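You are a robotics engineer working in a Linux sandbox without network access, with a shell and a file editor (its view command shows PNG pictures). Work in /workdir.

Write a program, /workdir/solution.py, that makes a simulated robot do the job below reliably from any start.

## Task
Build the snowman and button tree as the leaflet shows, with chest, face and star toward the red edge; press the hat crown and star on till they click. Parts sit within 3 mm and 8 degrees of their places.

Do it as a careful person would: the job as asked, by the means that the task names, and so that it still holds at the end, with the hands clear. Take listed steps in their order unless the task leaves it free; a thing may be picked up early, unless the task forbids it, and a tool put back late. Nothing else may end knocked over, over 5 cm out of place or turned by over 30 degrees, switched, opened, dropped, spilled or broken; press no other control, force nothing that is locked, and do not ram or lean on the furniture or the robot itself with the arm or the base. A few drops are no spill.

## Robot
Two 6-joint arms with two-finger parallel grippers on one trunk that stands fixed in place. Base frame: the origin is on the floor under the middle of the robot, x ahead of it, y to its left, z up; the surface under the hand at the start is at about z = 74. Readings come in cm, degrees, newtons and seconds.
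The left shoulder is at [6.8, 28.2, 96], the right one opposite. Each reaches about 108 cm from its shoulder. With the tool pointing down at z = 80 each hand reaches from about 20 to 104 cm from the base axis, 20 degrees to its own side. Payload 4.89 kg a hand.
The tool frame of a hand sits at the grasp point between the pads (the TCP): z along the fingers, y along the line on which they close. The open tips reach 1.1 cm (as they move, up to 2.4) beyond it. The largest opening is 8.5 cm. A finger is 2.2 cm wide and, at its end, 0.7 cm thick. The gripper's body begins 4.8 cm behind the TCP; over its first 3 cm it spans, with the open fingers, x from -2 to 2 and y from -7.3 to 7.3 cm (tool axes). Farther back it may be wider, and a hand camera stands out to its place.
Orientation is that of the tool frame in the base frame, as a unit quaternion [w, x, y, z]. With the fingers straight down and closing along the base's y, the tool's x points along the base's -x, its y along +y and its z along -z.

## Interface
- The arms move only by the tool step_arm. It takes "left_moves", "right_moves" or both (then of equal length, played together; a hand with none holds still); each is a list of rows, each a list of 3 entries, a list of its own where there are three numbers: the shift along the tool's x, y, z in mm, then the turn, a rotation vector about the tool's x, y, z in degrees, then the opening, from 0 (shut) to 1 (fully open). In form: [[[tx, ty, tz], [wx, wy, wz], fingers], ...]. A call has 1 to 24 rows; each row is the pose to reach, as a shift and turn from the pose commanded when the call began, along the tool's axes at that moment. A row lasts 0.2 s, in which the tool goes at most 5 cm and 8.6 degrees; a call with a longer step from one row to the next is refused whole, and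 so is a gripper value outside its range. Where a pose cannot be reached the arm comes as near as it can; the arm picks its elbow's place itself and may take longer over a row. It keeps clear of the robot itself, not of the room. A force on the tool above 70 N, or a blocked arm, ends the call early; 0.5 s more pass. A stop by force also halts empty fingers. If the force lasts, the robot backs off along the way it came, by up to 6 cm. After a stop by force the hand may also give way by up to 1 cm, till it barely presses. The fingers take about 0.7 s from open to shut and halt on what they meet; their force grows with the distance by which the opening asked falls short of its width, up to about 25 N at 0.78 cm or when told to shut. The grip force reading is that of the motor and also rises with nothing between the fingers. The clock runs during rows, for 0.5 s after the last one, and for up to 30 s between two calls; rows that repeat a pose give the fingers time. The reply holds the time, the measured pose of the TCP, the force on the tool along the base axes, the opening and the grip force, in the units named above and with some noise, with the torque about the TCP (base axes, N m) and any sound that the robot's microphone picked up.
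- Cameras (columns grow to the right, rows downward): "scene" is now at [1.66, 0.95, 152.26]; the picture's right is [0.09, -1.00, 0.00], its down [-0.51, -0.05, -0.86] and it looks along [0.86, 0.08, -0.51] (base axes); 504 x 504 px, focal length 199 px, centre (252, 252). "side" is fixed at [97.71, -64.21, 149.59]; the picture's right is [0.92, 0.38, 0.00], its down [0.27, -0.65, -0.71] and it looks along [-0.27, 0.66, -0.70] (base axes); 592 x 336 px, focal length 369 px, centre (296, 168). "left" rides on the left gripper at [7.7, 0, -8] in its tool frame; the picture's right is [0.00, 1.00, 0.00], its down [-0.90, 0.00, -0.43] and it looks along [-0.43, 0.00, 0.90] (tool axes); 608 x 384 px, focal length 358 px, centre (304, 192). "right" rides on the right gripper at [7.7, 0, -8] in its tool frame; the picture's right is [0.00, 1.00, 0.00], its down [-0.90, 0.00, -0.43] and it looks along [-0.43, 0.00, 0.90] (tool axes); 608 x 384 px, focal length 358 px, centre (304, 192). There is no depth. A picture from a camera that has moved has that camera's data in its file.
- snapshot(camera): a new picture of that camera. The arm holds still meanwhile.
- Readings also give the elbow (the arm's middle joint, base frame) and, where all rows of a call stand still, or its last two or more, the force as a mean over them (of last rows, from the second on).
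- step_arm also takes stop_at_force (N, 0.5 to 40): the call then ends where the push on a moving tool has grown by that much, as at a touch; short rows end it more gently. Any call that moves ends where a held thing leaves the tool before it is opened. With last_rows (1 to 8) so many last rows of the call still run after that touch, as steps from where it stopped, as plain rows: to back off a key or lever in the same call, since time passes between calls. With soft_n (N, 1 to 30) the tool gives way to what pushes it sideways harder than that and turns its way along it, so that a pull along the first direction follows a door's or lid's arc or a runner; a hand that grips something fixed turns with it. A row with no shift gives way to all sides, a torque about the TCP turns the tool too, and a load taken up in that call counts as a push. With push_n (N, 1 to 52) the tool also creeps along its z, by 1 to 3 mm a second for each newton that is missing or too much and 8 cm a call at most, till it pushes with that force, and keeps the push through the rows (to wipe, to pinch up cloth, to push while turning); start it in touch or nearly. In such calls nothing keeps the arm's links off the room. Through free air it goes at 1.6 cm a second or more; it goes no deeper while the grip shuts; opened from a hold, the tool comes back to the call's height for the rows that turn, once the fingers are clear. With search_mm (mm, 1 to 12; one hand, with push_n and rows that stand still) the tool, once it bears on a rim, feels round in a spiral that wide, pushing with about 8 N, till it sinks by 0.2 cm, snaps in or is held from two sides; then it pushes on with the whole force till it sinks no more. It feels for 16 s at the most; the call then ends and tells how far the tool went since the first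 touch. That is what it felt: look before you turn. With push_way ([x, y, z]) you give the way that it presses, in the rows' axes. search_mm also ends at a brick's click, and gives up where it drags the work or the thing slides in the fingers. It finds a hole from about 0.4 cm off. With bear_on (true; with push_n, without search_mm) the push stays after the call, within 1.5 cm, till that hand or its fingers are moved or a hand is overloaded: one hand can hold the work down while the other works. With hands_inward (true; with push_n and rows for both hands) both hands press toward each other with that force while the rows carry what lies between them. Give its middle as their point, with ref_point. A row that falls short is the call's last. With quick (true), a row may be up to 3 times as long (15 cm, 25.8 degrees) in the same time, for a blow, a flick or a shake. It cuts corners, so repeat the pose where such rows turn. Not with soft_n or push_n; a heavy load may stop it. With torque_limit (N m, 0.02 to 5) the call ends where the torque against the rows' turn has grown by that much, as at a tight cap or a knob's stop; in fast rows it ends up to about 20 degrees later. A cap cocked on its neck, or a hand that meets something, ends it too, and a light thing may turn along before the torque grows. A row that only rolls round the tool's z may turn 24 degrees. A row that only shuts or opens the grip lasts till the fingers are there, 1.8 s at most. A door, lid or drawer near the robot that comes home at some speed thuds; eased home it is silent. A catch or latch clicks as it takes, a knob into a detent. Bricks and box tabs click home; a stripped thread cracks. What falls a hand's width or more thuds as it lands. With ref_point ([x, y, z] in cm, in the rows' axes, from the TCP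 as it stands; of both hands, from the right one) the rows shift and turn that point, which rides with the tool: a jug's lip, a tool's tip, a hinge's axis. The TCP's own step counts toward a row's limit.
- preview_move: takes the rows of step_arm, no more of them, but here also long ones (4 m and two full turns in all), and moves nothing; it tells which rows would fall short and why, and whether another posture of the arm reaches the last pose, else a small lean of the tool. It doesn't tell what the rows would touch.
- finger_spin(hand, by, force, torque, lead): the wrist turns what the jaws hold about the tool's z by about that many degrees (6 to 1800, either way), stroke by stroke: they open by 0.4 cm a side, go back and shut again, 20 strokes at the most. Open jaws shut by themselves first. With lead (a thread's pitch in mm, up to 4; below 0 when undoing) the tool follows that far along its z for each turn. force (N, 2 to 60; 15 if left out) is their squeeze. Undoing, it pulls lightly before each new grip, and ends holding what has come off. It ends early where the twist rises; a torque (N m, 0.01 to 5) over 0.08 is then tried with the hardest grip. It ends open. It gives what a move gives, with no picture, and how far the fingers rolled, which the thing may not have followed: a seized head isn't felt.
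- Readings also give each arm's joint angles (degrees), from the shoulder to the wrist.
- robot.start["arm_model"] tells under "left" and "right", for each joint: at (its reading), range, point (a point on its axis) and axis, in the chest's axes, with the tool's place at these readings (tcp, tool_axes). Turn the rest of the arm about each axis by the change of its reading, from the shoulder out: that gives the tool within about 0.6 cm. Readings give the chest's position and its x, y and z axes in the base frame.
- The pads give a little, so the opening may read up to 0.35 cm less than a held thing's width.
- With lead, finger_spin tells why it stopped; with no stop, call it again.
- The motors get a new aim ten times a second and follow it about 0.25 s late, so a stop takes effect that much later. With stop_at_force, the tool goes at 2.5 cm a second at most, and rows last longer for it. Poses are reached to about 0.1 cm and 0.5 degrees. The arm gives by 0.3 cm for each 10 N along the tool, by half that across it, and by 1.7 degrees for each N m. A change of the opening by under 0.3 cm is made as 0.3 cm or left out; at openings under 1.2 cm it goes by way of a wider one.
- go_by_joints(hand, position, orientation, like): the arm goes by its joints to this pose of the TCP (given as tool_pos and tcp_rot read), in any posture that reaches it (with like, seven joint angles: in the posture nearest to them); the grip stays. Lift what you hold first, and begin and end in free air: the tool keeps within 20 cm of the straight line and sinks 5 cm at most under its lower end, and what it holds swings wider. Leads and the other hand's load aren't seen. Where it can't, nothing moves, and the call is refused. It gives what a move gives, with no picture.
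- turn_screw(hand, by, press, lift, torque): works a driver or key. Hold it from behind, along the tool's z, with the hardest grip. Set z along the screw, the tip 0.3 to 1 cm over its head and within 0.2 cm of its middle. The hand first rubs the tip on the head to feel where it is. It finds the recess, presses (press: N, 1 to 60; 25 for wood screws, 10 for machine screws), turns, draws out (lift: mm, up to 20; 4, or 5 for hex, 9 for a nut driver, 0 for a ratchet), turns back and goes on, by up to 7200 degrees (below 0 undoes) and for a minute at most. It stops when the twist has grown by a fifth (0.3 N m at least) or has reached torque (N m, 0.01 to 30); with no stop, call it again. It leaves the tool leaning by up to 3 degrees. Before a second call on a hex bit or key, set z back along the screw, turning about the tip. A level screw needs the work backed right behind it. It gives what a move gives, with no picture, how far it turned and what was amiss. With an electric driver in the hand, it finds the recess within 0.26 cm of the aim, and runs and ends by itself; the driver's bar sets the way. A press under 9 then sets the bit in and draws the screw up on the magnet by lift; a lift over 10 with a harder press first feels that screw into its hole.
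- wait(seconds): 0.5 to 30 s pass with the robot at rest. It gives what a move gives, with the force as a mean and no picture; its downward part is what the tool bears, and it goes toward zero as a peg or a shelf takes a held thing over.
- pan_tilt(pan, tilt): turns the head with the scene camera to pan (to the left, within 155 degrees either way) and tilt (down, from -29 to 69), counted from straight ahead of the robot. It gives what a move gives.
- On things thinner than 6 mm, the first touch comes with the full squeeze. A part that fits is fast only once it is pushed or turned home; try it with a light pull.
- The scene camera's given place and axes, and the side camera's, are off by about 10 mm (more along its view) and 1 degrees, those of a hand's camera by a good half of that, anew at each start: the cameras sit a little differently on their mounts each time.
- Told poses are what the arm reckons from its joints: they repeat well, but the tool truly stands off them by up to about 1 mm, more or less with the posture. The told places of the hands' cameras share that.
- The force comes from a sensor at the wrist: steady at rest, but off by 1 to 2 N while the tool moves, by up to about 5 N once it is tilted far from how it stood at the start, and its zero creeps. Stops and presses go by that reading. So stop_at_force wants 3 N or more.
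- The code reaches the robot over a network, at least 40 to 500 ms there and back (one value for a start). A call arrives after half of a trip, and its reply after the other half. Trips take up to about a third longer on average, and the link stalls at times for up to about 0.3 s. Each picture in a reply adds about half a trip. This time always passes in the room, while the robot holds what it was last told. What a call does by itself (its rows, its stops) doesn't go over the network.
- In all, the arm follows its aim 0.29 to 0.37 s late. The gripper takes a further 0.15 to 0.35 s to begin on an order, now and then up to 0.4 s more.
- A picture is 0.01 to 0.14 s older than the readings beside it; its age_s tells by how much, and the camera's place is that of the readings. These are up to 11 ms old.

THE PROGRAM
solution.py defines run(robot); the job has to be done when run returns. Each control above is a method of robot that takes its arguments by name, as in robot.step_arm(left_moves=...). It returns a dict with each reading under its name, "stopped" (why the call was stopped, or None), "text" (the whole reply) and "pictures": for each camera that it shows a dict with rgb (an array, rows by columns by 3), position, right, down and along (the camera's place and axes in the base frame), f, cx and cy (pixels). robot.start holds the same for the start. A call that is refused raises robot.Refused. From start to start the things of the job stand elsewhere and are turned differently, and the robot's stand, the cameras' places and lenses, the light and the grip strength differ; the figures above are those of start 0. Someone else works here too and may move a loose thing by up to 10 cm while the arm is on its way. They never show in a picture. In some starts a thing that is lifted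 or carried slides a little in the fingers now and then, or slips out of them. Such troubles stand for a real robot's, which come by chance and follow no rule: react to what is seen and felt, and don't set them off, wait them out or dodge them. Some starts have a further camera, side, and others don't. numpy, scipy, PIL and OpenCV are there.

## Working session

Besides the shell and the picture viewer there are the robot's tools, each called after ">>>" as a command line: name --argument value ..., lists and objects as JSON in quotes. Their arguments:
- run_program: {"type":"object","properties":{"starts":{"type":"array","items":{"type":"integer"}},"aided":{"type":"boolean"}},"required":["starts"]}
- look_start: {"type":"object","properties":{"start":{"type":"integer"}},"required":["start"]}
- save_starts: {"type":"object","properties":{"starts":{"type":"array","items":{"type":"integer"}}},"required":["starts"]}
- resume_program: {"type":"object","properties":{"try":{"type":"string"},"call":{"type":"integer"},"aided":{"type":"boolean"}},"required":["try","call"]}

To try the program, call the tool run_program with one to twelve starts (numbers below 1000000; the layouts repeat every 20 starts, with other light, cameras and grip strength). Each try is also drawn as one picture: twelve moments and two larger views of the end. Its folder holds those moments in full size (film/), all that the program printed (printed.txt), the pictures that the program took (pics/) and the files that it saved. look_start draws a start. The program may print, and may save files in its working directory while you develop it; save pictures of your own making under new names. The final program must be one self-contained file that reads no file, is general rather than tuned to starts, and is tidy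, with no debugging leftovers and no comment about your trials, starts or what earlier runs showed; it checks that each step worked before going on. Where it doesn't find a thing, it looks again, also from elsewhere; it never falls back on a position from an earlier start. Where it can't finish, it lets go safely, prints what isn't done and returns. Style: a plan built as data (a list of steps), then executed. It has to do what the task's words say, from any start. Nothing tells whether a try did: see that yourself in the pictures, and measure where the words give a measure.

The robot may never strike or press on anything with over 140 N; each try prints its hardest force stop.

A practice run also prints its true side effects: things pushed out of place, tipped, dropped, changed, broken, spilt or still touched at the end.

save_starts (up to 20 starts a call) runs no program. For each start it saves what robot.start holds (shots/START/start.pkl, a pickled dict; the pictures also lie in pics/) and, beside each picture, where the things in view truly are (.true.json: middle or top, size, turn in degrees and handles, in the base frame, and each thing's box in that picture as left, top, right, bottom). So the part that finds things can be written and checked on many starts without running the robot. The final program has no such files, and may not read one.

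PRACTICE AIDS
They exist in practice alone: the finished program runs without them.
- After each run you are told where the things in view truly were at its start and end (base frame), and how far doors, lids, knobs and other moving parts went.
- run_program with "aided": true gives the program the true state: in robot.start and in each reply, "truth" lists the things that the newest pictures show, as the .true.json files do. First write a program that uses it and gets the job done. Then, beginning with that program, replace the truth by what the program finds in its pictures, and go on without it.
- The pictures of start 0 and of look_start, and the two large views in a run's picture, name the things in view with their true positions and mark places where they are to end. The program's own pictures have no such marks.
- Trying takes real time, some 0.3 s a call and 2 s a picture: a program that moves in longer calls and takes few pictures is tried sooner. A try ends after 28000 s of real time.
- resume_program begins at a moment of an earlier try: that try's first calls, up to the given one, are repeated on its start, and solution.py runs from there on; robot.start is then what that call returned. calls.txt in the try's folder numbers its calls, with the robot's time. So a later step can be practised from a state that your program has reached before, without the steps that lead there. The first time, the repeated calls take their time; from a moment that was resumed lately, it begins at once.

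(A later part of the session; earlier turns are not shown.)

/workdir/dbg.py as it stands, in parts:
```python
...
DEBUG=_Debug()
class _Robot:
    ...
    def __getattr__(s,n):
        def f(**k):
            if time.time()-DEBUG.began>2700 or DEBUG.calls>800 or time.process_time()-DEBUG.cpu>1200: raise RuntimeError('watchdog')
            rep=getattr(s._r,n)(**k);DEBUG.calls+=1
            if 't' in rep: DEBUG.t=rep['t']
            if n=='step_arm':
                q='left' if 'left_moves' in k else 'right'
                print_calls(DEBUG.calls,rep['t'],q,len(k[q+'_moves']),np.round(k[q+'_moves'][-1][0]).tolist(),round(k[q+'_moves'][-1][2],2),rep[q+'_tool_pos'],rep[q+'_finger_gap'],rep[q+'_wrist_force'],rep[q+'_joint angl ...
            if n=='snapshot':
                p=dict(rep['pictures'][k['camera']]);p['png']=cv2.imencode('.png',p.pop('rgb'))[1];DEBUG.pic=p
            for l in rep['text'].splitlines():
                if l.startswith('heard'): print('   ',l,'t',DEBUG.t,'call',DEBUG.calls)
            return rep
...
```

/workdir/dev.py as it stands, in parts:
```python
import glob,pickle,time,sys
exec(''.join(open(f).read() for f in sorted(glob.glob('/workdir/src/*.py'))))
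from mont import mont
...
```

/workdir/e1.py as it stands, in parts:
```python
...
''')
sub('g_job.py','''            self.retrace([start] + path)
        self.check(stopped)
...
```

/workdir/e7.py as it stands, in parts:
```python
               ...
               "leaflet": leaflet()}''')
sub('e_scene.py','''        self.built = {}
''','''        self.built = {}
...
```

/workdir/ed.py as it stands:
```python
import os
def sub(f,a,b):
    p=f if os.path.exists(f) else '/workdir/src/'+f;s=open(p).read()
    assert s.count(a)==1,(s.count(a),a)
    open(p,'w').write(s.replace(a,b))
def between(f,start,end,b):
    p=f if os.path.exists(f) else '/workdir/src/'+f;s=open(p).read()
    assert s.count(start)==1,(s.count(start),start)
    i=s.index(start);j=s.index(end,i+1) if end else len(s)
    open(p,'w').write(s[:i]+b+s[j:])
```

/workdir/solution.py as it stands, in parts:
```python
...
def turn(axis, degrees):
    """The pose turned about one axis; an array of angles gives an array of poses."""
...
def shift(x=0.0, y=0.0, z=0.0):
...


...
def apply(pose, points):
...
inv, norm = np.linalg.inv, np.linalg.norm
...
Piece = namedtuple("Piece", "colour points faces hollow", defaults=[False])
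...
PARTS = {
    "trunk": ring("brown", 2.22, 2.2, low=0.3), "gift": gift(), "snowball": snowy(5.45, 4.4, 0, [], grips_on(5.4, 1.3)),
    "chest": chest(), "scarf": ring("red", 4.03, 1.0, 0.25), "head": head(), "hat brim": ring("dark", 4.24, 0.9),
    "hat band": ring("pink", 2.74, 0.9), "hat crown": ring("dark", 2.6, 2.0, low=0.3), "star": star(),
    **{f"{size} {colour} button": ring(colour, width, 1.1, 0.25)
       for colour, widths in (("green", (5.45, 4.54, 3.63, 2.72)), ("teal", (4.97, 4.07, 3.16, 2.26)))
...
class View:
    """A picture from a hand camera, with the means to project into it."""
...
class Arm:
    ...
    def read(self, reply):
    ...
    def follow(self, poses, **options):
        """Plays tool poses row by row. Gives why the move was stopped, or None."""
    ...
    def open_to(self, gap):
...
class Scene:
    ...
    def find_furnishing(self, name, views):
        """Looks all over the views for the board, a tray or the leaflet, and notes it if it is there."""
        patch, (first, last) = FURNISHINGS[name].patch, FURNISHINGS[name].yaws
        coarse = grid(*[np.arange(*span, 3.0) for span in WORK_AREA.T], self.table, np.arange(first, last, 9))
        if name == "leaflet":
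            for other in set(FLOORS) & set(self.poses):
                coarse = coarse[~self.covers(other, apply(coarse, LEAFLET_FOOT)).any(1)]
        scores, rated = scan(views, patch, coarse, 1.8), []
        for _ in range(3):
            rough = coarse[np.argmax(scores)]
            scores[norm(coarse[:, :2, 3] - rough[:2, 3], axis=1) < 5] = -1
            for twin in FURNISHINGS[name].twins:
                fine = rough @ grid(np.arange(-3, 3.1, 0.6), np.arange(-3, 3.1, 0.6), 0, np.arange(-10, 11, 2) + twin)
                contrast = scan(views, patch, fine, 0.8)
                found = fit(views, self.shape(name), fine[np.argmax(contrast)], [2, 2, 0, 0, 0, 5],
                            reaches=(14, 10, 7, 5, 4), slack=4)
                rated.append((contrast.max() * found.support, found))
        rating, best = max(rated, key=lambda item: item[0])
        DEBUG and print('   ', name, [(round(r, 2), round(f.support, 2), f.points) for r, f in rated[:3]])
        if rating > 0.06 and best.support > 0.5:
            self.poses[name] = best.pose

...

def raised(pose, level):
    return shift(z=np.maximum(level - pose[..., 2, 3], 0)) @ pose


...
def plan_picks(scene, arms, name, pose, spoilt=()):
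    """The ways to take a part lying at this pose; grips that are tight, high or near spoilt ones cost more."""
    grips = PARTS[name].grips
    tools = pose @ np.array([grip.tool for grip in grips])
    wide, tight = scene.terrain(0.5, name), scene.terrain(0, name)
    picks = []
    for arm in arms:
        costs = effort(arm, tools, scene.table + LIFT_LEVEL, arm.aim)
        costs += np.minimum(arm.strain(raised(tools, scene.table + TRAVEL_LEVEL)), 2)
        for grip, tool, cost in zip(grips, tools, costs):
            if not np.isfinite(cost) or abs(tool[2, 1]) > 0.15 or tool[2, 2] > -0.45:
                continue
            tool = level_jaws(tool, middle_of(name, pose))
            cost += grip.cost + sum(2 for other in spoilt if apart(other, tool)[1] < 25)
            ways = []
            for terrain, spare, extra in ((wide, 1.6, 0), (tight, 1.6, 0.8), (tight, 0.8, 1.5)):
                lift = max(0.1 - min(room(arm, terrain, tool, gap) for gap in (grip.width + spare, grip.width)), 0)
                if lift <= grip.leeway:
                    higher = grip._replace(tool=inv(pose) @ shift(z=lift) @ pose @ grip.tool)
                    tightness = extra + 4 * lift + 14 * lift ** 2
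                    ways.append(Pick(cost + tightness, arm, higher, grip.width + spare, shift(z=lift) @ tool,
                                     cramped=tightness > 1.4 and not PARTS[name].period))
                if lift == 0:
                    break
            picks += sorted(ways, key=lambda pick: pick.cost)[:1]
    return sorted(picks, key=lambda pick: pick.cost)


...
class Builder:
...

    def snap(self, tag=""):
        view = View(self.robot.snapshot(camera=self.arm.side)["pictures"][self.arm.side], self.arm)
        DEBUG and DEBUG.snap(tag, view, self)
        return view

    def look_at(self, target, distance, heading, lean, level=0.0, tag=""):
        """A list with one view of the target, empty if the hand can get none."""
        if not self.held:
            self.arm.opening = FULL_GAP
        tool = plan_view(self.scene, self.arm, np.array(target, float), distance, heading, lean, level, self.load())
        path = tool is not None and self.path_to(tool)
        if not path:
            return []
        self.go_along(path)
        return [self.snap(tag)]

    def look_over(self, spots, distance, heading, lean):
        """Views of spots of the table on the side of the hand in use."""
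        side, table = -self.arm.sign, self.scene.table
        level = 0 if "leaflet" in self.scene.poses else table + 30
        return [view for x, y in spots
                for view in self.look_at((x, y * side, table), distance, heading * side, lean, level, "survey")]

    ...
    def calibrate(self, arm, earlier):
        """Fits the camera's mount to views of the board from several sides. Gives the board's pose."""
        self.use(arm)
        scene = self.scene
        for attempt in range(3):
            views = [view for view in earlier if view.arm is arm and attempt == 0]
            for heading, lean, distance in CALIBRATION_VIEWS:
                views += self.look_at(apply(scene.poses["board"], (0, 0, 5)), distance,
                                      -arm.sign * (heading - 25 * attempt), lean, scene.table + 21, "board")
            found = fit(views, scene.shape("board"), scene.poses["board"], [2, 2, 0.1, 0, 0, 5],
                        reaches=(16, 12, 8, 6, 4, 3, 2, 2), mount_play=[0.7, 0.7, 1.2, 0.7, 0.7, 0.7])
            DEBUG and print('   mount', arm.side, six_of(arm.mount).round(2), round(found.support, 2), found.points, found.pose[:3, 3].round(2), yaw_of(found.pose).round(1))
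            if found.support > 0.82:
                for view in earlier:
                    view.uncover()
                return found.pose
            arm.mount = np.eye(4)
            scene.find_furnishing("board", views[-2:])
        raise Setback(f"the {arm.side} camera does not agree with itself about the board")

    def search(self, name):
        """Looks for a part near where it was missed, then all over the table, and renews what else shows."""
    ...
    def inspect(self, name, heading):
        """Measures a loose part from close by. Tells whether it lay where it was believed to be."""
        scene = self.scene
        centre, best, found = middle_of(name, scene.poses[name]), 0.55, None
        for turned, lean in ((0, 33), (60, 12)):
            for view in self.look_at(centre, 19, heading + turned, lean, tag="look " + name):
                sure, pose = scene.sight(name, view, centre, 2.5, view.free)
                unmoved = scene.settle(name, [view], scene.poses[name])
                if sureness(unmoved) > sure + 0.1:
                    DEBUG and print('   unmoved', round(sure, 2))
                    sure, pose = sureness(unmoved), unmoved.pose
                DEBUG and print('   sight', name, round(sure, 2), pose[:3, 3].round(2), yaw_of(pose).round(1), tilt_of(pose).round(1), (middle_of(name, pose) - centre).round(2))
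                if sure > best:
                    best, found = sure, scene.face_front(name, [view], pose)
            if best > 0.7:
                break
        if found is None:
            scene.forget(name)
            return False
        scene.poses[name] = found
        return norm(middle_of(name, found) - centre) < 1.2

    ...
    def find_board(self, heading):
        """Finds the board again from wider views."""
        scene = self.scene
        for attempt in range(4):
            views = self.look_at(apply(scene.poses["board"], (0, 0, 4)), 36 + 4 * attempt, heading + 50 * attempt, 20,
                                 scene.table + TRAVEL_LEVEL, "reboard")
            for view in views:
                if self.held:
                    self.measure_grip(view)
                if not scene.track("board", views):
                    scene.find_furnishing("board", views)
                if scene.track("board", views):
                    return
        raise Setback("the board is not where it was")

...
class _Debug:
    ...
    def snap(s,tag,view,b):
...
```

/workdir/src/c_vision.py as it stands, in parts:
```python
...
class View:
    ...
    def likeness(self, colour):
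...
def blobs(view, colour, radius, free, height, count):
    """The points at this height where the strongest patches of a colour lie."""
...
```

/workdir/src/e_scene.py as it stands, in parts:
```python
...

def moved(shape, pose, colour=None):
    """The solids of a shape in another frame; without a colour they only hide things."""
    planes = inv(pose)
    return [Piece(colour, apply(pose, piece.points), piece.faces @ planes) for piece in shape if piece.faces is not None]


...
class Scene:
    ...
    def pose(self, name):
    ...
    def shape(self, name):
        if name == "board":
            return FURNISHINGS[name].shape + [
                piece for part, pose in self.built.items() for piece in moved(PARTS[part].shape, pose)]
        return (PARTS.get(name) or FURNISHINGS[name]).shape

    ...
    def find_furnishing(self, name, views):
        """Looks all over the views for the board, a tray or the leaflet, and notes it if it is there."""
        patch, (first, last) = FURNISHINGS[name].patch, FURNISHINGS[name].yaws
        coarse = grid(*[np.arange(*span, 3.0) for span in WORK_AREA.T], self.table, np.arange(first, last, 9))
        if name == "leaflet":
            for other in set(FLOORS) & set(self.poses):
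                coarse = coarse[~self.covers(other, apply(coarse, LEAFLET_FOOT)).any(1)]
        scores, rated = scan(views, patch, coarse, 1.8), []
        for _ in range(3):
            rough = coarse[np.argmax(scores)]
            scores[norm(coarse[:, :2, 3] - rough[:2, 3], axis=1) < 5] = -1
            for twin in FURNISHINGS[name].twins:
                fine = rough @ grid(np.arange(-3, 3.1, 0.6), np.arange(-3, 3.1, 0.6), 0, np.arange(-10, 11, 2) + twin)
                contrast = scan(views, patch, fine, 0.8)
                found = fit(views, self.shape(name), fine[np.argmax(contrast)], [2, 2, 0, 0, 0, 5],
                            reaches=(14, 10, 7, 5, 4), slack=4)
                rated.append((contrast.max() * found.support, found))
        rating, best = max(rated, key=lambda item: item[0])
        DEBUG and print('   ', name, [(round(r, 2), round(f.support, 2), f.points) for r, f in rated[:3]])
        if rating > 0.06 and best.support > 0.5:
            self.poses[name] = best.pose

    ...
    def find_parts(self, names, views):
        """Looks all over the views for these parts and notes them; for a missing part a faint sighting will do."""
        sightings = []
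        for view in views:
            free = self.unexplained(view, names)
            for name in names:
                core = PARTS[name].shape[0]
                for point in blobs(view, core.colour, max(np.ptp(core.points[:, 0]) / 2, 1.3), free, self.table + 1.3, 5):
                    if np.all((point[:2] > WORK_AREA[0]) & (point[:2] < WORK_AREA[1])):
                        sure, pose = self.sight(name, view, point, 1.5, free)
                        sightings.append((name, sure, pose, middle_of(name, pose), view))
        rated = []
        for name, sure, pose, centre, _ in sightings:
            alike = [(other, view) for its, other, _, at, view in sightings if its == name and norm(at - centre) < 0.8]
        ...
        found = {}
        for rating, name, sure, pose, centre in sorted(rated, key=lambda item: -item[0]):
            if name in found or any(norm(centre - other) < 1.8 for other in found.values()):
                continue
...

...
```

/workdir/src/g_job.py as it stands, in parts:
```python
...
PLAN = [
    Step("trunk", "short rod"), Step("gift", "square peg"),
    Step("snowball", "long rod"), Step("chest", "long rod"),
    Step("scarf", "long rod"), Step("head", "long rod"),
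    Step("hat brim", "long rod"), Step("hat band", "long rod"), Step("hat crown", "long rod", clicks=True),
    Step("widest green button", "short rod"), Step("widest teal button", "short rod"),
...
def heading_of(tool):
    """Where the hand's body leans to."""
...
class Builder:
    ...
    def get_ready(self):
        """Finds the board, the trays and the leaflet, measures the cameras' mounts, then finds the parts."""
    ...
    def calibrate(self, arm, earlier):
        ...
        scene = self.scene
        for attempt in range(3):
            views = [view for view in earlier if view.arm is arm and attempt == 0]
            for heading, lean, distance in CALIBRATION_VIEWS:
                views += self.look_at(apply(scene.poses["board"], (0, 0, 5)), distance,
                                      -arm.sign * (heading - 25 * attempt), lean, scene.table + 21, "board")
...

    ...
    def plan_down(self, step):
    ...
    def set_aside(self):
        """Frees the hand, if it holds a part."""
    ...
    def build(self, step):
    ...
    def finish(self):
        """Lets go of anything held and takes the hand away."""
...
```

View /workdir/v/a.png

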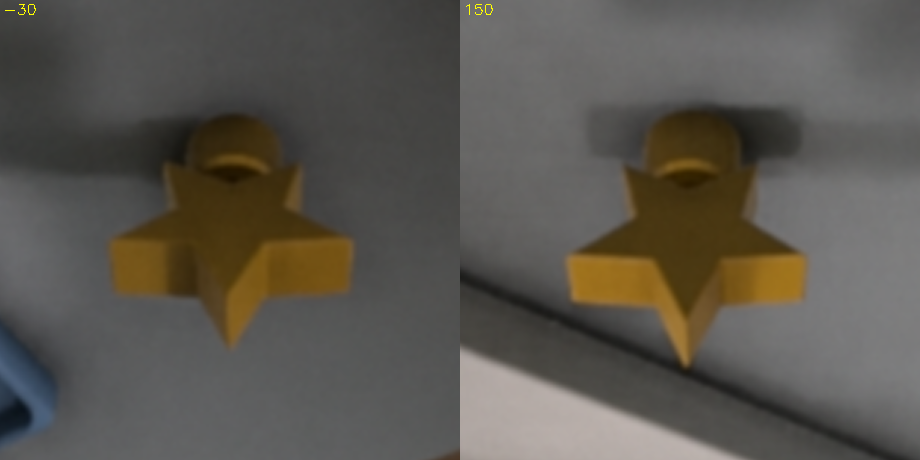

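```bash
cd /workdir; ls -d runs/0[12]* | wc -l; grep -H "slipped\|Stopped\|shut to\|stuck\|does not sit\|cannot\|no free way\|not confirm\|did not click" runs/0{19,20,21,22,23,24,25,26,27}*/printed.txt | sed 's/runs.//; s/.printed.txt//' | cut -c1-190 | grep -v "026_start810"
```

```text
96
019_start310:the right arm has no free way (t 93.4 call 51)
021_start406:chest: the chest does not sit as it should; trying again (t 228.5 call 111)
021_start408:gift: the gift stuck 0.9 cm above its place; trying again (t 185.0 call 89)
021_start408:head: the head does not sit as it should; trying again (t 349.5 call 168)
021_start410:Stopped because the right camera does not agree with itself about the board. Not in place: trunk, gift, snowball, chest, scarf, head, hat brim, hat band, hat crown, widest green
021_start411:Stopped because the right camera does not agree with itself about the board. Not in place: trunk, gift, snowball, chest, scarf, head, hat brim, hat band, hat crown, widest green
021_start412:star: the star cannot be placed in this grip; trying again (t 735.3 call 352)
021_start412:star: the star cannot be placed in this grip; trying again (t 735.3 call 352)
021_start412:star: the star cannot be placed in this grip; trying again (t 758.3 call 364)
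021_start412:star: the star cannot be placed in this grip; trying again (t 758.3 call 364)
021_start413:Stopped because the star is not in its place. Not in place: star. (t 746.0 call 355)
021_start417:star: the fingers shut to 2.5 cm instead of on the star; trying again (t 661.4 call 336)
021_start418:star: the star slipped out of the fingers; trying again (t 687.4 call 338)
023_start501:trunk: the fingers shut to 0.0 cm instead of on the trunk; trying again (t 138.6 call 49)
023_start503:medium green button: the fingers shut to 0.0 cm instead of on the medium green button; trying again (t 633.2 call 265)
024_start600:hat band: the hat band slipped out of the fingers; trying again (t 407.6 call 172)
024_start600:Stopped because the hat band is nowhere to be seen. Not in place: hat band, hat crown, widest green button, widest teal button, large green button, large teal button, medium gre
024_start603:medium green button: the fingers shut to 0.0 cm instead of on the medium green button; trying again (t 533.0 call 261)
024_start606:head: the head cannot be placed in this grip; trying again (t 290.9 call 136)
024_start606:head: the head cannot be placed in this grip; trying again (t 290.9 call 136)
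024_start609:snowball: the snowball slipped out of the fingers; trying again (t 209.6 call 94)
024_start609:snowball: the left arm has no free way; trying again (t 469.6 call 196)
024_start609:snowball: the left arm has no free way; trying again (t 469.6 call 196)
024_start609:snowball: the left arm has no free way; trying again (t 469.6 call 196)
024_start609:snowball: the left arm has no free way; trying again (t 469.6 call 196)
024_start609:snowball: the left arm has no free way; trying again (t 469.6 call 196)
024_start609:snowball: the left arm has no free way; trying again (t 469.6 call 196)
024_start609:snowball: the left arm has no free way; trying again (t 469.6 call 196)
024_start609:snowball: the left arm has no free way; trying again (t 469.6 call 196)
024_start609:snowball: the left arm has no free way; trying again (t 469.6 call 196)
024_start609:Stopped because the snowball is not in its place. Not in place: snowball, chest, scarf, head, hat brim, hat band, hat crown, widest green button, widest teal button, large green
024_start614:Stopped because the small teal button is not in its place. Not in place: small teal button, star. (t 627.1 call 321)
026_start800:star: the star stuck 2.0 cm above its place; trying again (t 796.2 call 372)
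026_start800:star: the star stuck 2.0 cm above its place; trying again (t 824.7 call 393)
026_start806:Stopped because the medium green button is not in its place. Not in place: medium green button, medium teal button, small green button, small teal button, star. (t 705.0 call 32
026_start812:gift: the gift stuck 0.5 cm above its place; trying again (t 236.0 call 109)
026_start812:gift: the gift stuck 0.5 cm above its place; trying again (t 267.7 call 132)
026_start812:Stopped because the large green button is not in its place. Not in place: large green button, large teal button, medium green button, medium teal button, small green button, sma
026_start819:widest teal button: the fingers shut to 0.0 cm instead of on the widest teal button; trying again (t 461.3 call 211)
```

```bash
cd /workdir; awk '/^gift [0-9]/,/^snowball [0-9]/' runs/027_start903/dbg.txt | cut -c1-170; awk '/^star [0-9]/,0' runs/027_start917/dbg.txt | cut -c1-170; grep -h "   at " runs/027_*/dbg.txt | python -c "
import sys,re,numpy as np
A=np.array([[float(x) for x in re.findall(r'-?\d+\.\d*',l)] for l in sys.stdin]);print(len(A),abs(A).mean(0),abs(A).max(0))"; grep -h "at True" runs/027_*/dbg.txt | wc -l;  grep -h "lag" runs/027_*/dbg.txt | python -c "
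import sys,re,numpy as np
A=np.array([[float(x) for x in re.findall(r'-?\d+\.\d*',l.split('lag')[1])] for l in sys.stdin]);print(len(A),abs(A).mean(0),abs(A).max(0))"
```

```text
gift 135.6
   sight gift 0.89 [74.14 39.59 74.43] -0.3 0.0 [-0.03 -0.18  0.01]
   take gift left cost 0.1 heading -0.0 lean 33.0 2.6 4.2
   pregrip 0.13 193 [-0.05 -0.01 -0.01]
gift: the gift is no longer under the fingers; trying again
   unmoved 0.0
   sight gift 0.11 [74.2  39.64 74.42] 0.4 0.0 [ 0.06  0.05 -0.01]
   unmoved 0.0
   sight gift 0.12 [74.16 39.64 74.42] -0.7 0.0 [ 0.02  0.05 -0.01]
   track board 1.0 62 [ 0.   -0.01  0.16]
   track blue tray 1.0 106 [-0.01  0.   -0.07]
   track tan tray 0.0 0 [ 0.  0. -0.]
   sight gift 0.9 [78.28 34.86 74.43] -0.5 0.0 [0.03 0.02 0.01]
   make room [((5.641595652434067), 'snowball'), ((16.2638369118758), 'chest'), ((16.939052352609846), 'hat band')]
   sight snowball 0.97 [74.09 31.1  74.44] 0.0 0.0 [ 0.03 -0.01  0.02]
   take snowball left cost 0.1 heading -190.0 lean 33.0 5.4 7.0
   pregrip 1.0 120 [-0.03 -0.01  0.02]
   at False [ 0.03 -0.02 -0.07]
   gap 5.32 [ 1.1 -0.9 -0.7]
   put down [71.9 29.7 74.4] 0.0 0.0 0
   sight gift 0.9 [78.3  34.86 74.42] -0.7 0.0 [ 0.02  0.   -0.  ]
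   take gift left cost 1.2 heading -1.0 lean 22.0 2.6 4.2
   pregrip 0.89 193 [-0.01 -0.01 -0.  ]
   at False [-0.02  0.    0.04]
   gap 2.6 [-0.9  0.1  0.6]
   in hand gift ((0.89), 163, ([ 0.12,  0.01,  0.  , -0.  , -0.  ,  0.  ])) ((0.9), 163, ([ 0.12,  0.01,  0.  , -0.  , -0.  ,  0.  ]))
   track board 1.0 348 [ 0.02  0.03 -0.12]
   in hand gift ((0.91), 163, ([0.01, 0.  , 0.  , 0.  , 0.  , 0.  ])) ((0.91), 163, ([0.01, 0.  , 0.  , 0.  , 0.  , 0.  ]))
   track board 1.0 209 [-0.02 -0.02  0.02]
   place gift heading 43.0 lean 22.0 short 0 cost 0.0
   down False left 0.12 of 1.3 [-0.2  -0.22  0.3 ] lag [0.   0.06]
   track board 0.97 369 [-0.01 -0.   -0.06]
   verify gift 0.93 97 [0.04 0.01 0.15 0.   0.   0.42]
snowball 217.1
star 711.7
   sight star 0.91 [ 81.82 -27.21  74.99] -3.7 94.5 [-0.02  0.06 -0.01]
   take star right cost 2.2 heading -4.0 lean 3.0 4.96 6.5600000000000005
   pregrip 0.86 104 [ 0.02 -0.    0.04]
   at False [ 0.03 -0.05  0.09]
   gap 5.0 [-0.1 -0.1 -0.3]
   put down [ 59.5 -15.6  75.4] -30.0 95.0 0
   sight star 0.88 [ 59.5  -15.62  75.49] -29.9 94.7 [ 0.02 -0.01  0.07]
   take star right cost 0.5 heading -120.0 lean 38.0 4.0 5.6
   pregrip 0.94 107 [-0.01 -0.02 -0.06]
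   at False [ 0.05 -0.   -0.02]
   gap 4.03 [-1.4  0.2  0. ]
   put down [ 58.2 -17.9  74.5] 90.0 0.0 0
   sight star 0.88 [ 58.22 -17.95  74.48] 89.1 0.0 [ 0.04 -0.08 -0.  ]
   take star right cost 0.1 heading 89.0 lean 33.0 1.2 2.8
   pregrip 0.9 56 [-0.03  0.02  0.  ]
   at False [ 0.    0.01 -0.02]
   gap 1.2 [ 0.9  0.  -0.7]
   in hand star ((0.54), 18, ([ 0.2, -0. ,  0. ,  0. ,  0. ,  0. ])) ((0.54), 18, ([0.2, 0. , 0. , 0. , 0. , 0. ]))
   track board 1.0 112 [-0.01 -0.04 -0.11]
   tip 0.9 10 [0.02 0.  ]
   place star heading -178.0 lean 33.0 short 0 cost 0.0
   down True left 0.61 of 1.4 [-0.2   0.11  3.7 ] lag [-0.02  0.02]
   feel [-0.93 -0.76  6.3 ]
   down True left 0.62 of 1.4 [-0.4   0.02  3.1 ] lag [-0.02  0.02]
   feel [-0.41 -0.18  5.5 ]
   down True left 0.59 of 1.4 [ 0.49 -0.22  3.1 ] lag [-0.02  0.02]
   feel [ 0.5  -0.02  4.9 ]
   down False left 0.51 of 1.4 [-0.48  0.42  9.4 ] lag [-0.02  0.02]
   press 12 False 0.18 [-1.1 -0.4 13.3]
    heard: snap t 831.6 call 361
   press 20 False 0.1 [-0.7 -1.7 15.5]
   track board 0.97 223 [0.32 0.06 0.12]
   verify star 0.88 33 [ 0.03 -0.    0.43  0.    0.   -0.17]
The snowman and the tree are built.
   real 1121 cpu 72
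237 [0.0278481  0.02556962 0.02932489] [0.1  0.12 0.11]
0
226 [0.02964602 0.03053097] [0.16 0.1 ]
```

```bash
cd /workdir; cat > final.py <<'E'
import glob,re,ast,sys
s=''.join(open(f).read() for f in sorted(glob.glob('/workdir/src/*.py')))
s=''.join(l for l in s.splitlines(True) if not l.strip().startswith('DEBUG and'))
for a,b in [('''    def snap(self, tag=""):
        view = View(self.robot.snapshot(camera=self.arm.side)["pictures"][self.arm.side], self.arm)
        return view
''','''    def snap(self):
        return View(self.robot.snapshot(camera=self.arm.side)["pictures"][self.arm.side], self.arm)
'''),(', tag=""):','):'),('self.snap(tag)','self.snap()'),(', level, "survey")',', level)'),(' + 21, "board")',' + 21)'),
 (', tag="look " + name)',')'),('TRAVEL_LEVEL, "reboard")','TRAVEL_LEVEL)')]:
    assert s.count(a)==1,a
    s=s.replace(a,b)
s,n=re.subn(r'self\.snap\("\w+ " \+ [\w.]+\)','self.snap()',s)
s,m=re.subn(r',\s+"after " \+ name\)',')',s)
assert m==1 and 'DEBUG' not in s and not re.search(r'\btag\b',s)
ast.parse(s)
open(sys.argv[1] if len(sys.argv)>1 else '/workdir/solution.py','w').write(s)
print(len(s.splitlines()),'lines;',[(k+1,len(l)) for k,l in enumerate(s.splitlines()) if len(l)>120])
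E
python final.py clean.py; python -m pyflakes clean.py 2>&1 | head; python - <<'E'
import ast,re
s=open('/workdir/clean.py').read();t=ast.parse(s)
names=set()
for n in ast.walk(t):
    if isinstance(n,(ast.FunctionDef,ast.ClassDef)): names.add(n.name)
    if isinstance(n,ast.Name) and isinstance(n.ctx,ast.Store): names.add(n.id)
    if isinstance(n,ast.Attribute) and isinstance(n.ctx,ast.Store): names.add(n.attr)
    if isinstance(n,ast.arg): names.add(n.arg)
print([n for n in names if len(re.findall(r'\b'+n+r'\b',s))<2])
for f in ast.walk(t):
    if isinstance(f,ast.FunctionDef):
        st={n.id for n in ast.walk(f) if isinstance(n,ast.Name) and isinstance(n.ctx,ast.Store)}|{a.arg for a in f.args.args}
        ld={n.id for n in ast.walk(f) if isinstance(n,ast.Name) and isinstance(n.ctx,ast.Load)}
        if st-ld-{'_','self'}: print(f.name,st-ld-{'_','self'})
E
awk 'length>120{print FILENAME": "FNR": "$0}' clean.py
```

```text
1649 lines; [(537, 129), (708, 121), (828, 122), (1484, 121)]
python3.13: No module named pyflakes
['run']
find_parts {'rating'}
aim_at {'attempt'}
clean.py: 537:         like = np.pad(np.where(view.free, cv2.blur(view.likeness(patch.colour), (5, 5)) ** 2, np.nan), 1, constant_values=np.nan)
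clean.py: 708:     return [Piece(colour, apply(pose, piece.points), piece.faces @ planes) for piece in shape if piece.faces is not None]
clean.py: 828:                 for point in blobs(view, core.colour, max(np.ptp(core.points[:, 0]) / 2, 1.3), free, self.table + 1.3, 5):
clean.py: 1484:             hovers = [raised(shift(*apply(turn(Z, heading_of(tool)), (back, 0, 0))) @ tool, level) for back in (5, 4, 0)]
```

```bash
cd /workdir; cat > e2.py <<'E'
from ed import *
sub('c_vision.py','''        like = np.pad(np.where(view.free, cv2.blur(view.likeness(patch.colour), (5, 5)) ** 2, np.nan), 1, constant_values=np.nan)
''','''        like = cv2.blur(view.likeness(patch.colour), (5, 5)) ** 2
        like = np.pad(np.where(view.free, like, np.nan), 1, constant_values=np.nan)
''')
sub('e_scene.py','''    planes = inv(pose)
    return [Piece(colour, apply(pose, piece.points), piece.faces @ planes) for piece in shape if piece.faces is not None]
''','''    solids = [piece for piece in shape if piece.faces is not None]
    return [Piece(None, apply(pose, piece.points), piece.faces @ inv(pose)) for piece in solids]
''')
sub('e_scene.py','''def moved(shape, pose, colour=None):
    """The solids of a shape in another frame; without a colour they only hide things."""''','''def screens(shape, pose):
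    """The solids of a shape in another frame, without their colours: they only hide things."""''')
sub('e_scene.py','for piece in moved(PARTS[part].shape, pose)]','for piece in screens(PARTS[part].shape, pose)]')
sub('e_scene.py','''                for point in blobs(view, core.colour, max(np.ptp(core.points[:, 0]) / 2, 1.3), free, self.table + 1.3, 5):
''','''                radius = max(np.ptp(core.points[:, 0]) / 2, 1.3)
                for point in blobs(view, core.colour, radius, free, self.table + 1.3, 5):
''')
sub('e_scene.py','for rating, name, sure, pose, centre in sorted(','for _, name, sure, pose, centre in sorted(')
sub('g_job.py','''        for attempt in range(3):
            tool = self.plan_down(step).tool
            hovers = [raised(shift(*apply(turn(Z, heading_of(tool)), (back, 0, 0))) @ tool, level) for back in (5, 4, 0)]
''','''        for _ in range(3):
            tool = self.plan_down(step).tool
            backward = turn(Z, heading_of(tool))[:3, 0]
            hovers = [raised(shift(*distance * backward) @ tool, level) for distance in (5, 4, 0)]
''')
E
python e2.py; grep -n "moved(" src/*.py; cat > x_drop.py <<'E'

_rng=np.random.default_rng(5)
def run(robot):
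    b=Builder(robot);b.get_ready();done=set();rng=np.random.default_rng(int(abs(b.scene.poses['board'][0,3])*10))
    go=b.go_along
    def go_along(path):
        if b.held and b.held not in done and len(path)>8:
            done.add(b.held);k=int(rng.uniform(.15,1)*len(path));a=b.arm
            a.follow(path[:k]);print('DROP',b.held,a.pose[:3,3].round(1),'.')
            a.open_to(b.grip.width+.8);a.open_to(0);path=path[k-1:]
        go(path)
    b.go_along=go_along
    for step in list(PLAN):
        print(step.part, DEBUG.t)
        try: b.build(step)
        except Impasse as e:
            print('LOST',step.part,str(e),'.');PLAN.remove(step);b.set_aside()
    b.finish()
E
sed 's/>2700/>4500/; s/calls>800/calls>1600/; s/>1200/>2500/' dbg.py > dbg_long.py; cat src/*.py x_drop.py dbg_long.py > solution.py
```

```text
(no output)
```

>>> run_program --starts '[1001,1004,1007]'

```text
start 1001: the program crashed; ended at 2991 s after 1601 calls; force stops 0; side effects: none; picture: runs/029_start1001/film.png
truly, at the start (base frame, cm): snow board middle [58.7, -1.5, 82.6], turned -84.0 degrees; large snowball middle [54.3, 24.9, 76.7], turned -88.0 degrees; snowman chest middle [63.5, 25.2, 76.3], turned -88.0 degrees; scarf ring middle [44.8, 33.1, 75.0], turned -88.0 degrees; snowman head middle [44.8, 16.1, 76.0], turned -88.0 degrees; hat brim middle [54.6, 16.4, 74.9], turned -88.0 degrees; hat band middle [63.2, 33.7, 74.9], turned -88.0 degrees; tree trunk middle [54.5, -20.7, 75.6], turned -90.0 degrees; widest green tree button middle [54.5, -29.2, 75.0], turned -90.0 degrees; widest teal tree button middle [45.3, -20.7, 75.0], turned -90.0 degrees; large green tree button middle [71.4, -18.2, 74.5], turned 125.0 degrees; large teal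 tree button middle [45.3, -37.7, 75.0], turned -90.0 degrees; medium green tree button middle [83.7, -24.7, 74.5], turned 6.0 degrees; medium teal tree button middle [54.5, -37.7, 75.0], turned -90.0 degrees; small green tree button middle [45.3, -29.2, 75.0], turned -90.0 degrees; small teal tree button middle [63.8, 16.7, 75.0], turned -88.0 degrees
truly, at the end (base frame, cm): snow board middle [58.8, -1.5, 82.6], turned -84.0 degrees; large snowball middle [59.4, 4.1, 78.2], turned -105.0 degrees; snowman chest middle [59.4, 4.1, 82.2], turned -85.0 degrees; scarf ring middle [59.5, 4.1, 84.6], turned -144.0 degrees; snowman head middle [58.8, 4.1, 86.6], turned -84.0 degrees; hat brim middle [59.4, 4.1, 88.5], turned -122.0 degrees; hat band middle [59.4, 4.2, 89.4], turned -111.0 degrees; tree trunk middle [40.4, 4.7, 75.1], turned -62.0 degrees; widest green tree button middle [60.5, -7.0, 76.5], turned -59.0 degrees; widest teal tree button middle [60.5, -7.0, 77.6], turned -89.0 degrees; large green tree button middle [60.5, -7.0, 78.7], turned 159.0 degrees; large teal tree button middle [60.5, -7.0, 79.8], turned -75.0 degrees; medium green tree button middle [80.8, -22.2, 74.5], turned 17.0 degrees; medium teal tree button middle [54.5, -37.7, 75.0], turned -90.0 degrees; small green tree button middle [45.3, -29.2, 75.0], turned -90.0 degrees; small teal tree button middle [62.7, 17.7, 75.0], turned -86.0 degrees
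hat crown: the hat crown stuck 1.2 cm above its place; trying again (t 2691.7 call 1446)
LOST hat crown the hat crown is not in its place . (t 2691.7 call 1446)
DROP widest green button [ 57.2 -26.3  97.2] . (t 2717.8 call 1458)
widest green button: the widest green button slipped out of the fingers; trying again (t 2724.5 call 1462)
DROP widest teal button [ 45.4 -21.1  97. ] . (t 2781.2 call 1491)
widest teal button: the widest teal button slipped out of the fingers; trying again (t 2788.0 call 1495)
DROP large green button [ 71.8 -18.2  84.6] . (t 2847.4 call 1524)
large green button: the large green button slipped out of the fingers; trying again (t 2855.5 call 1528)
DROP large teal button [ 45.2 -38.2  85. ] . (t 2911.0 call 1557)
large teal button: the large teal button slipped out of the fingers; trying again (t 2919.3 call 1561)
DROP medium green button [ 80.8 -22.4  97. ] . (t 2987.9 call 1599)
Traceback (most recent call last):
  File "solution.py", line 1733, in run
    try: _run(_Robot(robot))
         ~~~~^^^^^^^^^^^^^^^
  File "solution.py", line 1695, in run
    try: b.build(step)
         ~~~~~~~^^^^^^
  File "solution.py", line 1652, in build
    self.fit_on(step)
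    ~~~~~~~~~~~^^^^^^
  File "solution.py", line 1572, in fit_on
    place = self.aim_at(step)
  File "solution.py", line 1506, in aim_at
    self.travel(next((hover for hover in hovers if np.isfinite(arm.strain(hover))), hovers[-1]))
    ~~~~~~~~~~~^^^^^^^^^^^^^^^^^^^^^^^^^^^^^^^^^^^^^^^^^^^^^^^^^^^^^^^^^^^^^^^^^^^^^^^^^^^^^^^^^
  File "solution.py", line 1205, in travel
    self.go_along(path)
    ~~~~~~~~~~~~~^^^^^^
  File "solution.py", line 1691, in go_along
    go(path)
    ~~^^^^^^
  File "solution.py", line 1208, in go_along
    start, stopped = self.arm.aim, self.arm.follow(path)
                                   ~~~~~~~~~~~~~~~^^^^^^
  File "solution.py", line 665, in follow
    reply = self.robot.step_arm(**{self.side + "_moves": rows}, **options)
  File "solution.py", line 1712, in f
    if time.time()-DEBUG.began>4500 or DEBUG.calls>1600 or time.process_time()-DEBUG.cpu>2500: raise RuntimeError('watchdog')
                                                                                               ^^^^^^^^^^^^^^^^^^^^^^^^^^^^^^
RuntimeError: watchdog

start 1004: the program ran to its end; ended at 2893 s after 1379 calls; force stops 0; side effects: none; picture: runs/029_start1004/film.png
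truly, at the start (base frame, cm): snow board middle [59.4, -4.8, 82.6], turned -169.0 degrees; large snowball middle [54.8, 23.4, 76.7], turned -86.0 degrees; snowman chest middle [63.9, 24.1, 76.3], turned -86.0 degrees; scarf ring middle [45.0, 31.3, 75.0], turned -86.0 degrees; snowman head middle [45.5, 14.2, 76.0], turned -86.0 degrees; hat brim middle [55.4, 15.0, 74.9], turned -86.0 degrees; hat band middle [63.1, 31.3, 74.9], turned 24.0 degrees; tree trunk middle [53.9, -21.8, 75.6], turned -98.0 degrees; widest green tree button middle [52.6, -30.2, 75.0], turned -98.0 degrees; widest teal tree button middle [44.8, -20.5, 75.0], turned -98.0 degrees; large green tree button middle [63.5, -31.8, 75.0], turned -11.0 degrees; large teal tree button middle [42.3, -37.3, 75.0], turned -98.0 degrees; medium green tree button middle [82.4, -20.6, 74.5], turned 69.0 degrees; medium teal tree button middle [51.4, -38.6, 75.0], turned -98.0 degrees; small green tree button middle [43.5, -28.9, 75.0], turned -98.0 degrees; small teal tree button middle [65.7, 14.2, 75.0], turned -49.0 degrees
truly, at the end (base frame, cm): snow board middle [59.6, -4.9, 82.6], turned -177.0 degrees; large snowball middle [65.3, -5.8, 78.2], turned -38.0 degrees; snowman chest middle [65.3, -5.8, 82.2], turned 6.0 degrees; scarf ring middle [65.3, -5.8, 84.6], turned -55.0 degrees; snowman head middle [58.9, 25.0, 75.9], turned -105.0 degrees; hat brim middle [65.2, -5.8, 85.5], turned -97.0 degrees; hat band middle [65.2, -5.8, 86.4], turned -48.0 degrees; tree trunk middle [54.2, -6.4, 77.1], turned -78.0 degrees; widest green tree button middle [54.1, -6.5, 78.7], turned -74.0 degrees; widest teal tree button middle [54.1, -6.4, 79.8], turned -72.0 degrees; large green tree button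 middle [54.0, -6.4, 80.9], turned 80.0 degrees; large teal tree button middle [54.0, -6.4, 82.0], turned -81.0 degrees; medium green tree button middle [54.0, -6.5, 83.1], turned 126.0 degrees; medium teal tree button middle [54.0, -6.4, 84.2], turned -1.0 degrees; small green tree button middle [54.0, -6.4, 85.3], turned -179.0 degrees; small teal tree button middle [54.0, -6.4, 86.4], turned -76.0 degrees
he hat brim slipped out of the fingers; trying again (t 1065.2 call 546)
DROP hat band [63.4 30.8 97. ] . (t 1116.6 call 574)
hat band: the hat band slipped out of the fingers; trying again (t 1124.8 call 578)
DROP hat crown [59.7  1.9 97.9] . (t 1210.9 call 618)
hat crown: the hat crown slipped out of the fingers; trying again (t 1217.5 call 622)
hat crown: the fingers shut to 2.0 cm instead of on the hat crown; trying again (t 1291.9 call 655)
hat crown: the fingers shut to 2.0 cm instead of on the hat crown; trying again (t 1321.5 call 666)
hat crown: the hat crown stuck 4.0 cm above its place; trying again (t 1400.4 call 703)
hat crown: the hat crown stuck 4.0 cm above its place; trying again (t 1430.4 call 724)
hat crown: the fingers shut to 3.2 cm instead of on the hat crown; trying again (t 1983.7 call 974)
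hat crown: the fingers shut to 3.2 cm instead of on the hat crown; trying again (t 2012.5 call 985)
LOST hat crown the hat crown could not be taken . (t 2132.8 call 1036)
DROP widest green button [ 52.6 -30.   97. ] . (t 2151.3 call 1044)
widest green button: the widest green button slipped out of the fingers; trying again (t 2160.0 call 1048)
DROP widest teal button [ 51.  -16.6  97.3] . (t 2246.8 call 1087)
widest teal button: the widest teal button slipped out of the fingers; trying again (t 2253.4 call 1091)
DROP large green button [ 61.7 -28.2  96.9] . (t 2323.4 call 1122)
large green button: the large green button slipped out of the fingers; trying again (t 2330.9 call 1126)
DROP large teal button [ 56.9 -14.4  97.4] . (t 2390.2 call 1154)
large teal button: the large teal button slipped out of the fingers; trying again (t 2396.9 call 1158)
DROP medium green button [ 82.4 -21.1  97. ] . (t 2456.8 call 1186)
medium green button: the medium green button slipped out of the fingers; trying again (t 2464.2 call 1190)
DROP medium teal button [ 56.4 -15.6  97.1] . (t 2527.3 call 1218)
medium teal button: the medium teal button slipped out of the fingers; trying again (t 2534.2 call 1222)
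DROP small green button [ 56.1 -11.7  97. ] . (t 2588.6 call 1250)
small green button: the small green button slipped out of the fingers; trying again (t 2595.7 call 1254)
DROP small teal button [65.4 14.6 93. ] . (t 2672.1 call 1292)
small teal button: the small teal button slipped out of the fingers; trying again (t 2679.3 call 1296)
DROP star [ 62.2 -27.   84. ] . (t 2759.4 call 1327)
star: the star slipped out of the fingers; trying again (t 2769.1 call 1331)

start 1007: the program crashed; ended at 3164 s after 1601 calls; force stops 0; side effects: snow trunk on the floor; picture: runs/029_start1007/film.png
truly, at the start (base frame, cm): snow board middle [66.6, 2.1, 82.6], turned -91.0 degrees; large snowball middle [59.4, 30.3, 76.7], turned -96.0 degrees; snowman chest middle [68.5, 29.3, 76.3], turned -96.0 degrees; scarf ring middle [51.1, 39.8, 75.0], turned -96.0 degrees; snowman head middle [48.7, 22.9, 76.0], turned -96.0 degrees; hat brim middle [58.5, 21.9, 74.9], turned -96.0 degrees; hat band middle [71.2, 37.0, 74.9], turned 172.0 degrees; tree trunk middle [59.5, -15.7, 75.6], turned -90.0 degrees; widest green tree button middle [59.5, -24.2, 75.0], turned -90.0 degrees; widest teal tree button middle [50.3, -15.7, 75.0], turned -90.0 degrees; large green tree button middle [84.8, -13.7, 74.5], turned -34.0 degrees; large teal tree button middle [50.3, -32.7, 75.0], turned -90.0 degrees; medium green tree button middle [68.1, -26.7, 75.0], turned 92.0 degrees; medium teal tree button middle [59.5, -32.7, 75.0], turned -90.0 degrees; small green tree button middle [50.3, -24.2, 75.0], turned -90.0 degrees; small teal tree button middle [68.3, 19.1, 75.0], turned 25.0 degrees
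truly, at the end (base frame, cm): snow board middle [66.8, 2.1, 82.6], turned -92.0 degrees; large snowball middle [64.4, 25.3, 77.1], turned -9.0 degrees; snowman chest middle [68.1, 7.6, 77.8], turned -92.0 degrees; scarf ring middle [68.2, 7.6, 80.2], turned -127.0 degrees; snowman head middle [67.6, 7.6, 82.2], turned 89.0 degrees; hat brim middle [68.2, 7.6, 84.1], turned -84.0 degrees; hat band middle [68.2, 7.6, 85.0], turned 128.0 degrees; tree trunk middle [61.0, 62.2, 1.1], turned 17.0 degrees; widest green tree button middle [67.8, -3.5, 76.5], turned -82.0 degrees; widest teal tree button middle [67.9, -3.5, 77.6], turned -87.0 degrees; large green tree button middle [67.9, -3.5, 78.7], turned -3.0 degrees; large teal tree button middle [67.9, -3.6, 79.8], turned 175.0 degrees; medium green tree button middle [67.8, -3.5, 80.9], turned 103.0 degrees; medium teal tree button middle [67.9, -3.6, 82.0], turned -80.0 degrees; small green tree button middle [67.8, -3.5, 83.1], turned 132.0 degrees; small teal tree button middle [64.8, 14.1, 74.5], turned -30.0 degrees

small teal button: the fingers did not get down to the small teal button; trying again (t 2893.9 call 1492)
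small teal button: the fingers did not get down to the small teal button; trying again (t 2903.4 call 1498)
small teal button: the fingers did not get down to the small teal button; trying again (t 2913.0 call 1504)
small teal button: the fingers did not get down to the small teal button; trying again (t 2923.0 call 1510)
small teal button: the fingers did not get down to the small teal button; trying again (t 2932.8 call 1516)
small teal button: the fingers did not get down to the small teal button; trying again (t 2943.4 call 1522)
small teal button: the fingers did not get down to the small teal button; trying again (t 2952.8 call 1528)
small teal button: the fingers did not get down to the small teal button; trying again (t 2962.2 call 1534)
LOST small teal button the small teal button is not in its place . (t 2962.2 call 1534)
DROP star [ 73.2 -28.6  82.9] . (t 3000.5 call 1543)
star: the star slipped out of the fingers; trying again (t 3006.6 call 1547)
Traceback (most recent call last):
  File "solution.py", line 1733, in run
    try: _run(_Robot(robot))
         ~~~~^^^^^^^^^^^^^^^
  File "solution.py", line 1695, in run
    try: b.build(step)
         ~~~~~~~^^^^^^
  File "solution.py", line 1651, in build
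    self.fetch(step.part, self.goals(step), may_fall(step))
    ~~~~~~~~~~^^^^^^^^^^^^^^^^^^^^^^^^^^^^^^^^^^^^^^^^^^^^^
  File "solution.py", line 1386, in fetch
    self.take(name, way.pick)
    ~~~~~~~~~^^^^^^^^^^^^^^^^
  File "solution.py", line 1436, in take
    touched = arm.slide(pick.tool, 0.5, stop_at_force=6)
  File "solution.py", line 681, in slide
    return self.follow(self.line(self.aim, end, step) + [end], **options)
           ~~~~~~~~~~~^^^^^^^^^^^^^^^^^^^^^^^^^^^^^^^^^^^^^^^^^^^^^^^^^^^
  File "solution.py", line 665, in follow
    reply = self.robot.step_arm(**{self.side + "_moves": rows}, **options)
  File "solution.py", line 1712, in f
    if time.time()-DEBUG.began>4500 or DEBUG.calls>1600 or time.process_time()-DEBUG.cpu>2500: raise RuntimeError('watchdog')
                                                                                               ^^^^^^^^^^^^^^^^^^^^^^^^^^^^^^
RuntimeError: watchdog
```

```bash
cd /workdir; python final.py; for s in 1001 1004 1007; do echo == $s; grep -v "^   " runs/029_start$s/dbg.txt | grep -v "slipped out of the fingers; trying" | sed 's/; trying again//' | uniq -c | cut -c1-130 | awk '{$1=($1>1?$1"x":"");print}' | tr '\n' '|' | cut -c1-4200; echo; done
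```

```text
1652 lines; []
== 1001
 trunk 87.9| DROP trunk [ 54. -20.5 89.1] .|2x trunk: the trunk stuck 12.3 cm above its place| trunk: the trunk stuck 12.2 cm above its place| trunk: the trunk stuck 12.1 cm above its place|2x trunk: the trunk cannot be placed in this grip|2x trunk: the trunk stuck 12.3 cm above its place| LOST trunk the trunk could not be taken .| gift 1092.6| DROP gift [55.9 20.1 96.2] .|2x gift: the gift stuck 1.2 cm above its place| gift: the gift stuck 1.3 cm above its place|3x gift: the gift stuck 1.2 cm above its place|2x gift: the gift stuck 1.3 cm above its place| LOST gift the gift is not in its place .| snowball 1624.9| DROP snowball [54.7 24.9 81.8] .| chest 1755.0| DROP chest [63.9 11.4 97.1] .| chest: the chest stuck 10.0 cm above its place| chest: the chest stuck 9.9 cm above its place| scarf 1932.4| DROP scarf [45.1 32.9 93.1] .| head 2019.0| DROP head [53.9 3.6 97.1] .| head: the head stuck 6.0 cm above its place| head: the head stuck 5.9 cm above its place| hat brim 2177.6| DROP hat brim [55. 16.4 97. ] .| hat band 2233.2| DROP hat band [65.6 25.1 97.1] .| hat crown 2293.9| DROP hat crown [44.9 24.9 85.2] .|4x hat crown: the hat crown stuck 1.2 cm above its place| hat crown: the hat crown stuck 1.3 cm above its place|2x hat crown: the hat crown stuck 1.2 cm above its place| hat crown: the hat crown stuck 1.1 cm above its place| hat crown: the hat crown stuck 1.2 cm above its place| LOST hat crown the hat crown is not in its place .| widest green button 2700.3| DROP widest green button [ 57.2 -26.3 97.2] .| widest teal button 2768.1| DROP widest teal button [ 45.4 -21.1 97. ] .| large green button 2832.6| DROP large green button [ 71.8 -18.2 84.6] .| large teal button 2898.2| DROP large teal button [ 45.2 -38.2 85. ] .| medium green button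 2974.9| DROP medium green button [ 80.8 -22.4 97. ] .|

== 1004
 trunk 95.3| DROP trunk [ 53.5 -22.3 85.2] .| gift 184.2| DROP gift [54.6 31.9 93.1] .| snowball 293.3| DROP snowball [54.4 23.7 93.2] .| chest 379.5| DROP chest [64.1 10.1 95.9] .| scarf 464.4| DROP scarf [58.7 15. 98.3] .| scarf: the scarf stuck 5.3 cm above its place| head 572.9| DROP head [50.4 10.6 96.6] .|2x head: the head stuck 6.1 cm above its place|2x head: the head stuck 6.0 cm above its place|5x head: the head stuck 6.1 cm above its place| LOST head the head is not in its place .| hat brim 1044.6| DROP hat brim [55. 15.3 89. ] .| hat band 1101.8| DROP hat band [63.4 30.8 97. ] .| hat crown 1195.4| DROP hat crown [59.7 1.9 97.9] .|2x hat crown: the fingers shut to 2.0 cm instead of on the hat crown|2x hat crown: the hat crown stuck 4.0 cm above its place|2x hat crown: the fingers shut to 3.2 cm instead of on the hat crown| LOST hat crown the hat crown could not be taken .| widest green button 2132.8| DROP widest green button [ 52.6 -30. 97. ] .| widest teal button 2231.6| DROP widest teal button [ 51. -16.6 97.3] .| large green button 2304.2| DROP large green button [ 61.7 -28.2 96.9] .| large teal button 2374.0| DROP large teal button [ 56.9 -14.4 97.4] .| medium green button 2442.2| DROP medium green button [ 82.4 -21.1 97. ] .| medium teal button 2510.8| DROP medium teal button [ 56.4 -15.6 97.1] .| small green button 2572.5| DROP small green button [ 56.1 -11.7 97. ] .| small teal button 2656.1| DROP small teal button [65.4 14.6 93. ] .| star 2732.0| DROP star [ 62.2 -27. 84. ] .|

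== 1007
 trunk 83.5| DROP trunk [ 59.1 -15.5 89.1] .| LOST trunk the trunk could not be taken .| gift 1286.8| DROP gift [63.4 31.5 94.4] .| LOST gift the gift is nowhere to be seen .| snowball 1469.7| DROP snowball [62.3 27.3 97.2] .| snowball: the snowball stuck 13.9 cm above its place| snowball: the snowball stuck 13.7 cm above its place|2x snowball: the snowball stuck 14.0 cm above its place| snowball: the snowball stuck 13.8 cm above its place| snowball: the snowball stuck 13.7 cm above its place| snowball: the snowball stuck 14.0 cm above its place| snowball: the snowball stuck 13.8 cm above its place| snowball: the snowball stuck 13.9 cm above its place| LOST snowball the snowball is not in its place .| chest 1853.2| DROP chest [66. 37.4 89.3] .| scarf 1944.0| DROP scarf [51.4 39.3 97. ] .| head 2026.6| DROP head [48.5 22.6 93. ] .| hat brim 2107.5| DROP hat brim [67.4 14.9 97. ] .| hat band 2178.4| DROP hat band [70.7 37. 85.1] .| hat crown 2267.4| DROP hat crown [50.6 31.1 96.9] .| The hat crown clicked, but the pictures do not confirm how it sits.| widest green button 2358.2| DROP widest green button [ 67.1 -15.4 97.3] .| widest teal button 2424.2| DROP widest teal button [ 50.4 -15.9 92.9] .| large green button 2486.2| DROP large green button [ 84.7 -14.1 88.8] .| large teal button 2544.2| DROP large teal button [ 50.5 -33.1 89. ] .| medium green button 2619.8| DROP medium green button [ 68.1 -26.4 96.9] .| medium teal button 2695.9| DROP medium teal button [ 59.9 -33.1 89. ] .| small green button 2768.0| DROP small green button [ 67.8 -11.8 97.2] .| small teal button 2824.1| DROP small teal button [68.4 15. 97.1] .|9x small teal button: the fingers did not get down to the small teal button| LOST small teal button the small teal button is not in its place .| star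 2962.2| DROP star [ 73.2 -28.6 82.9] .|
```

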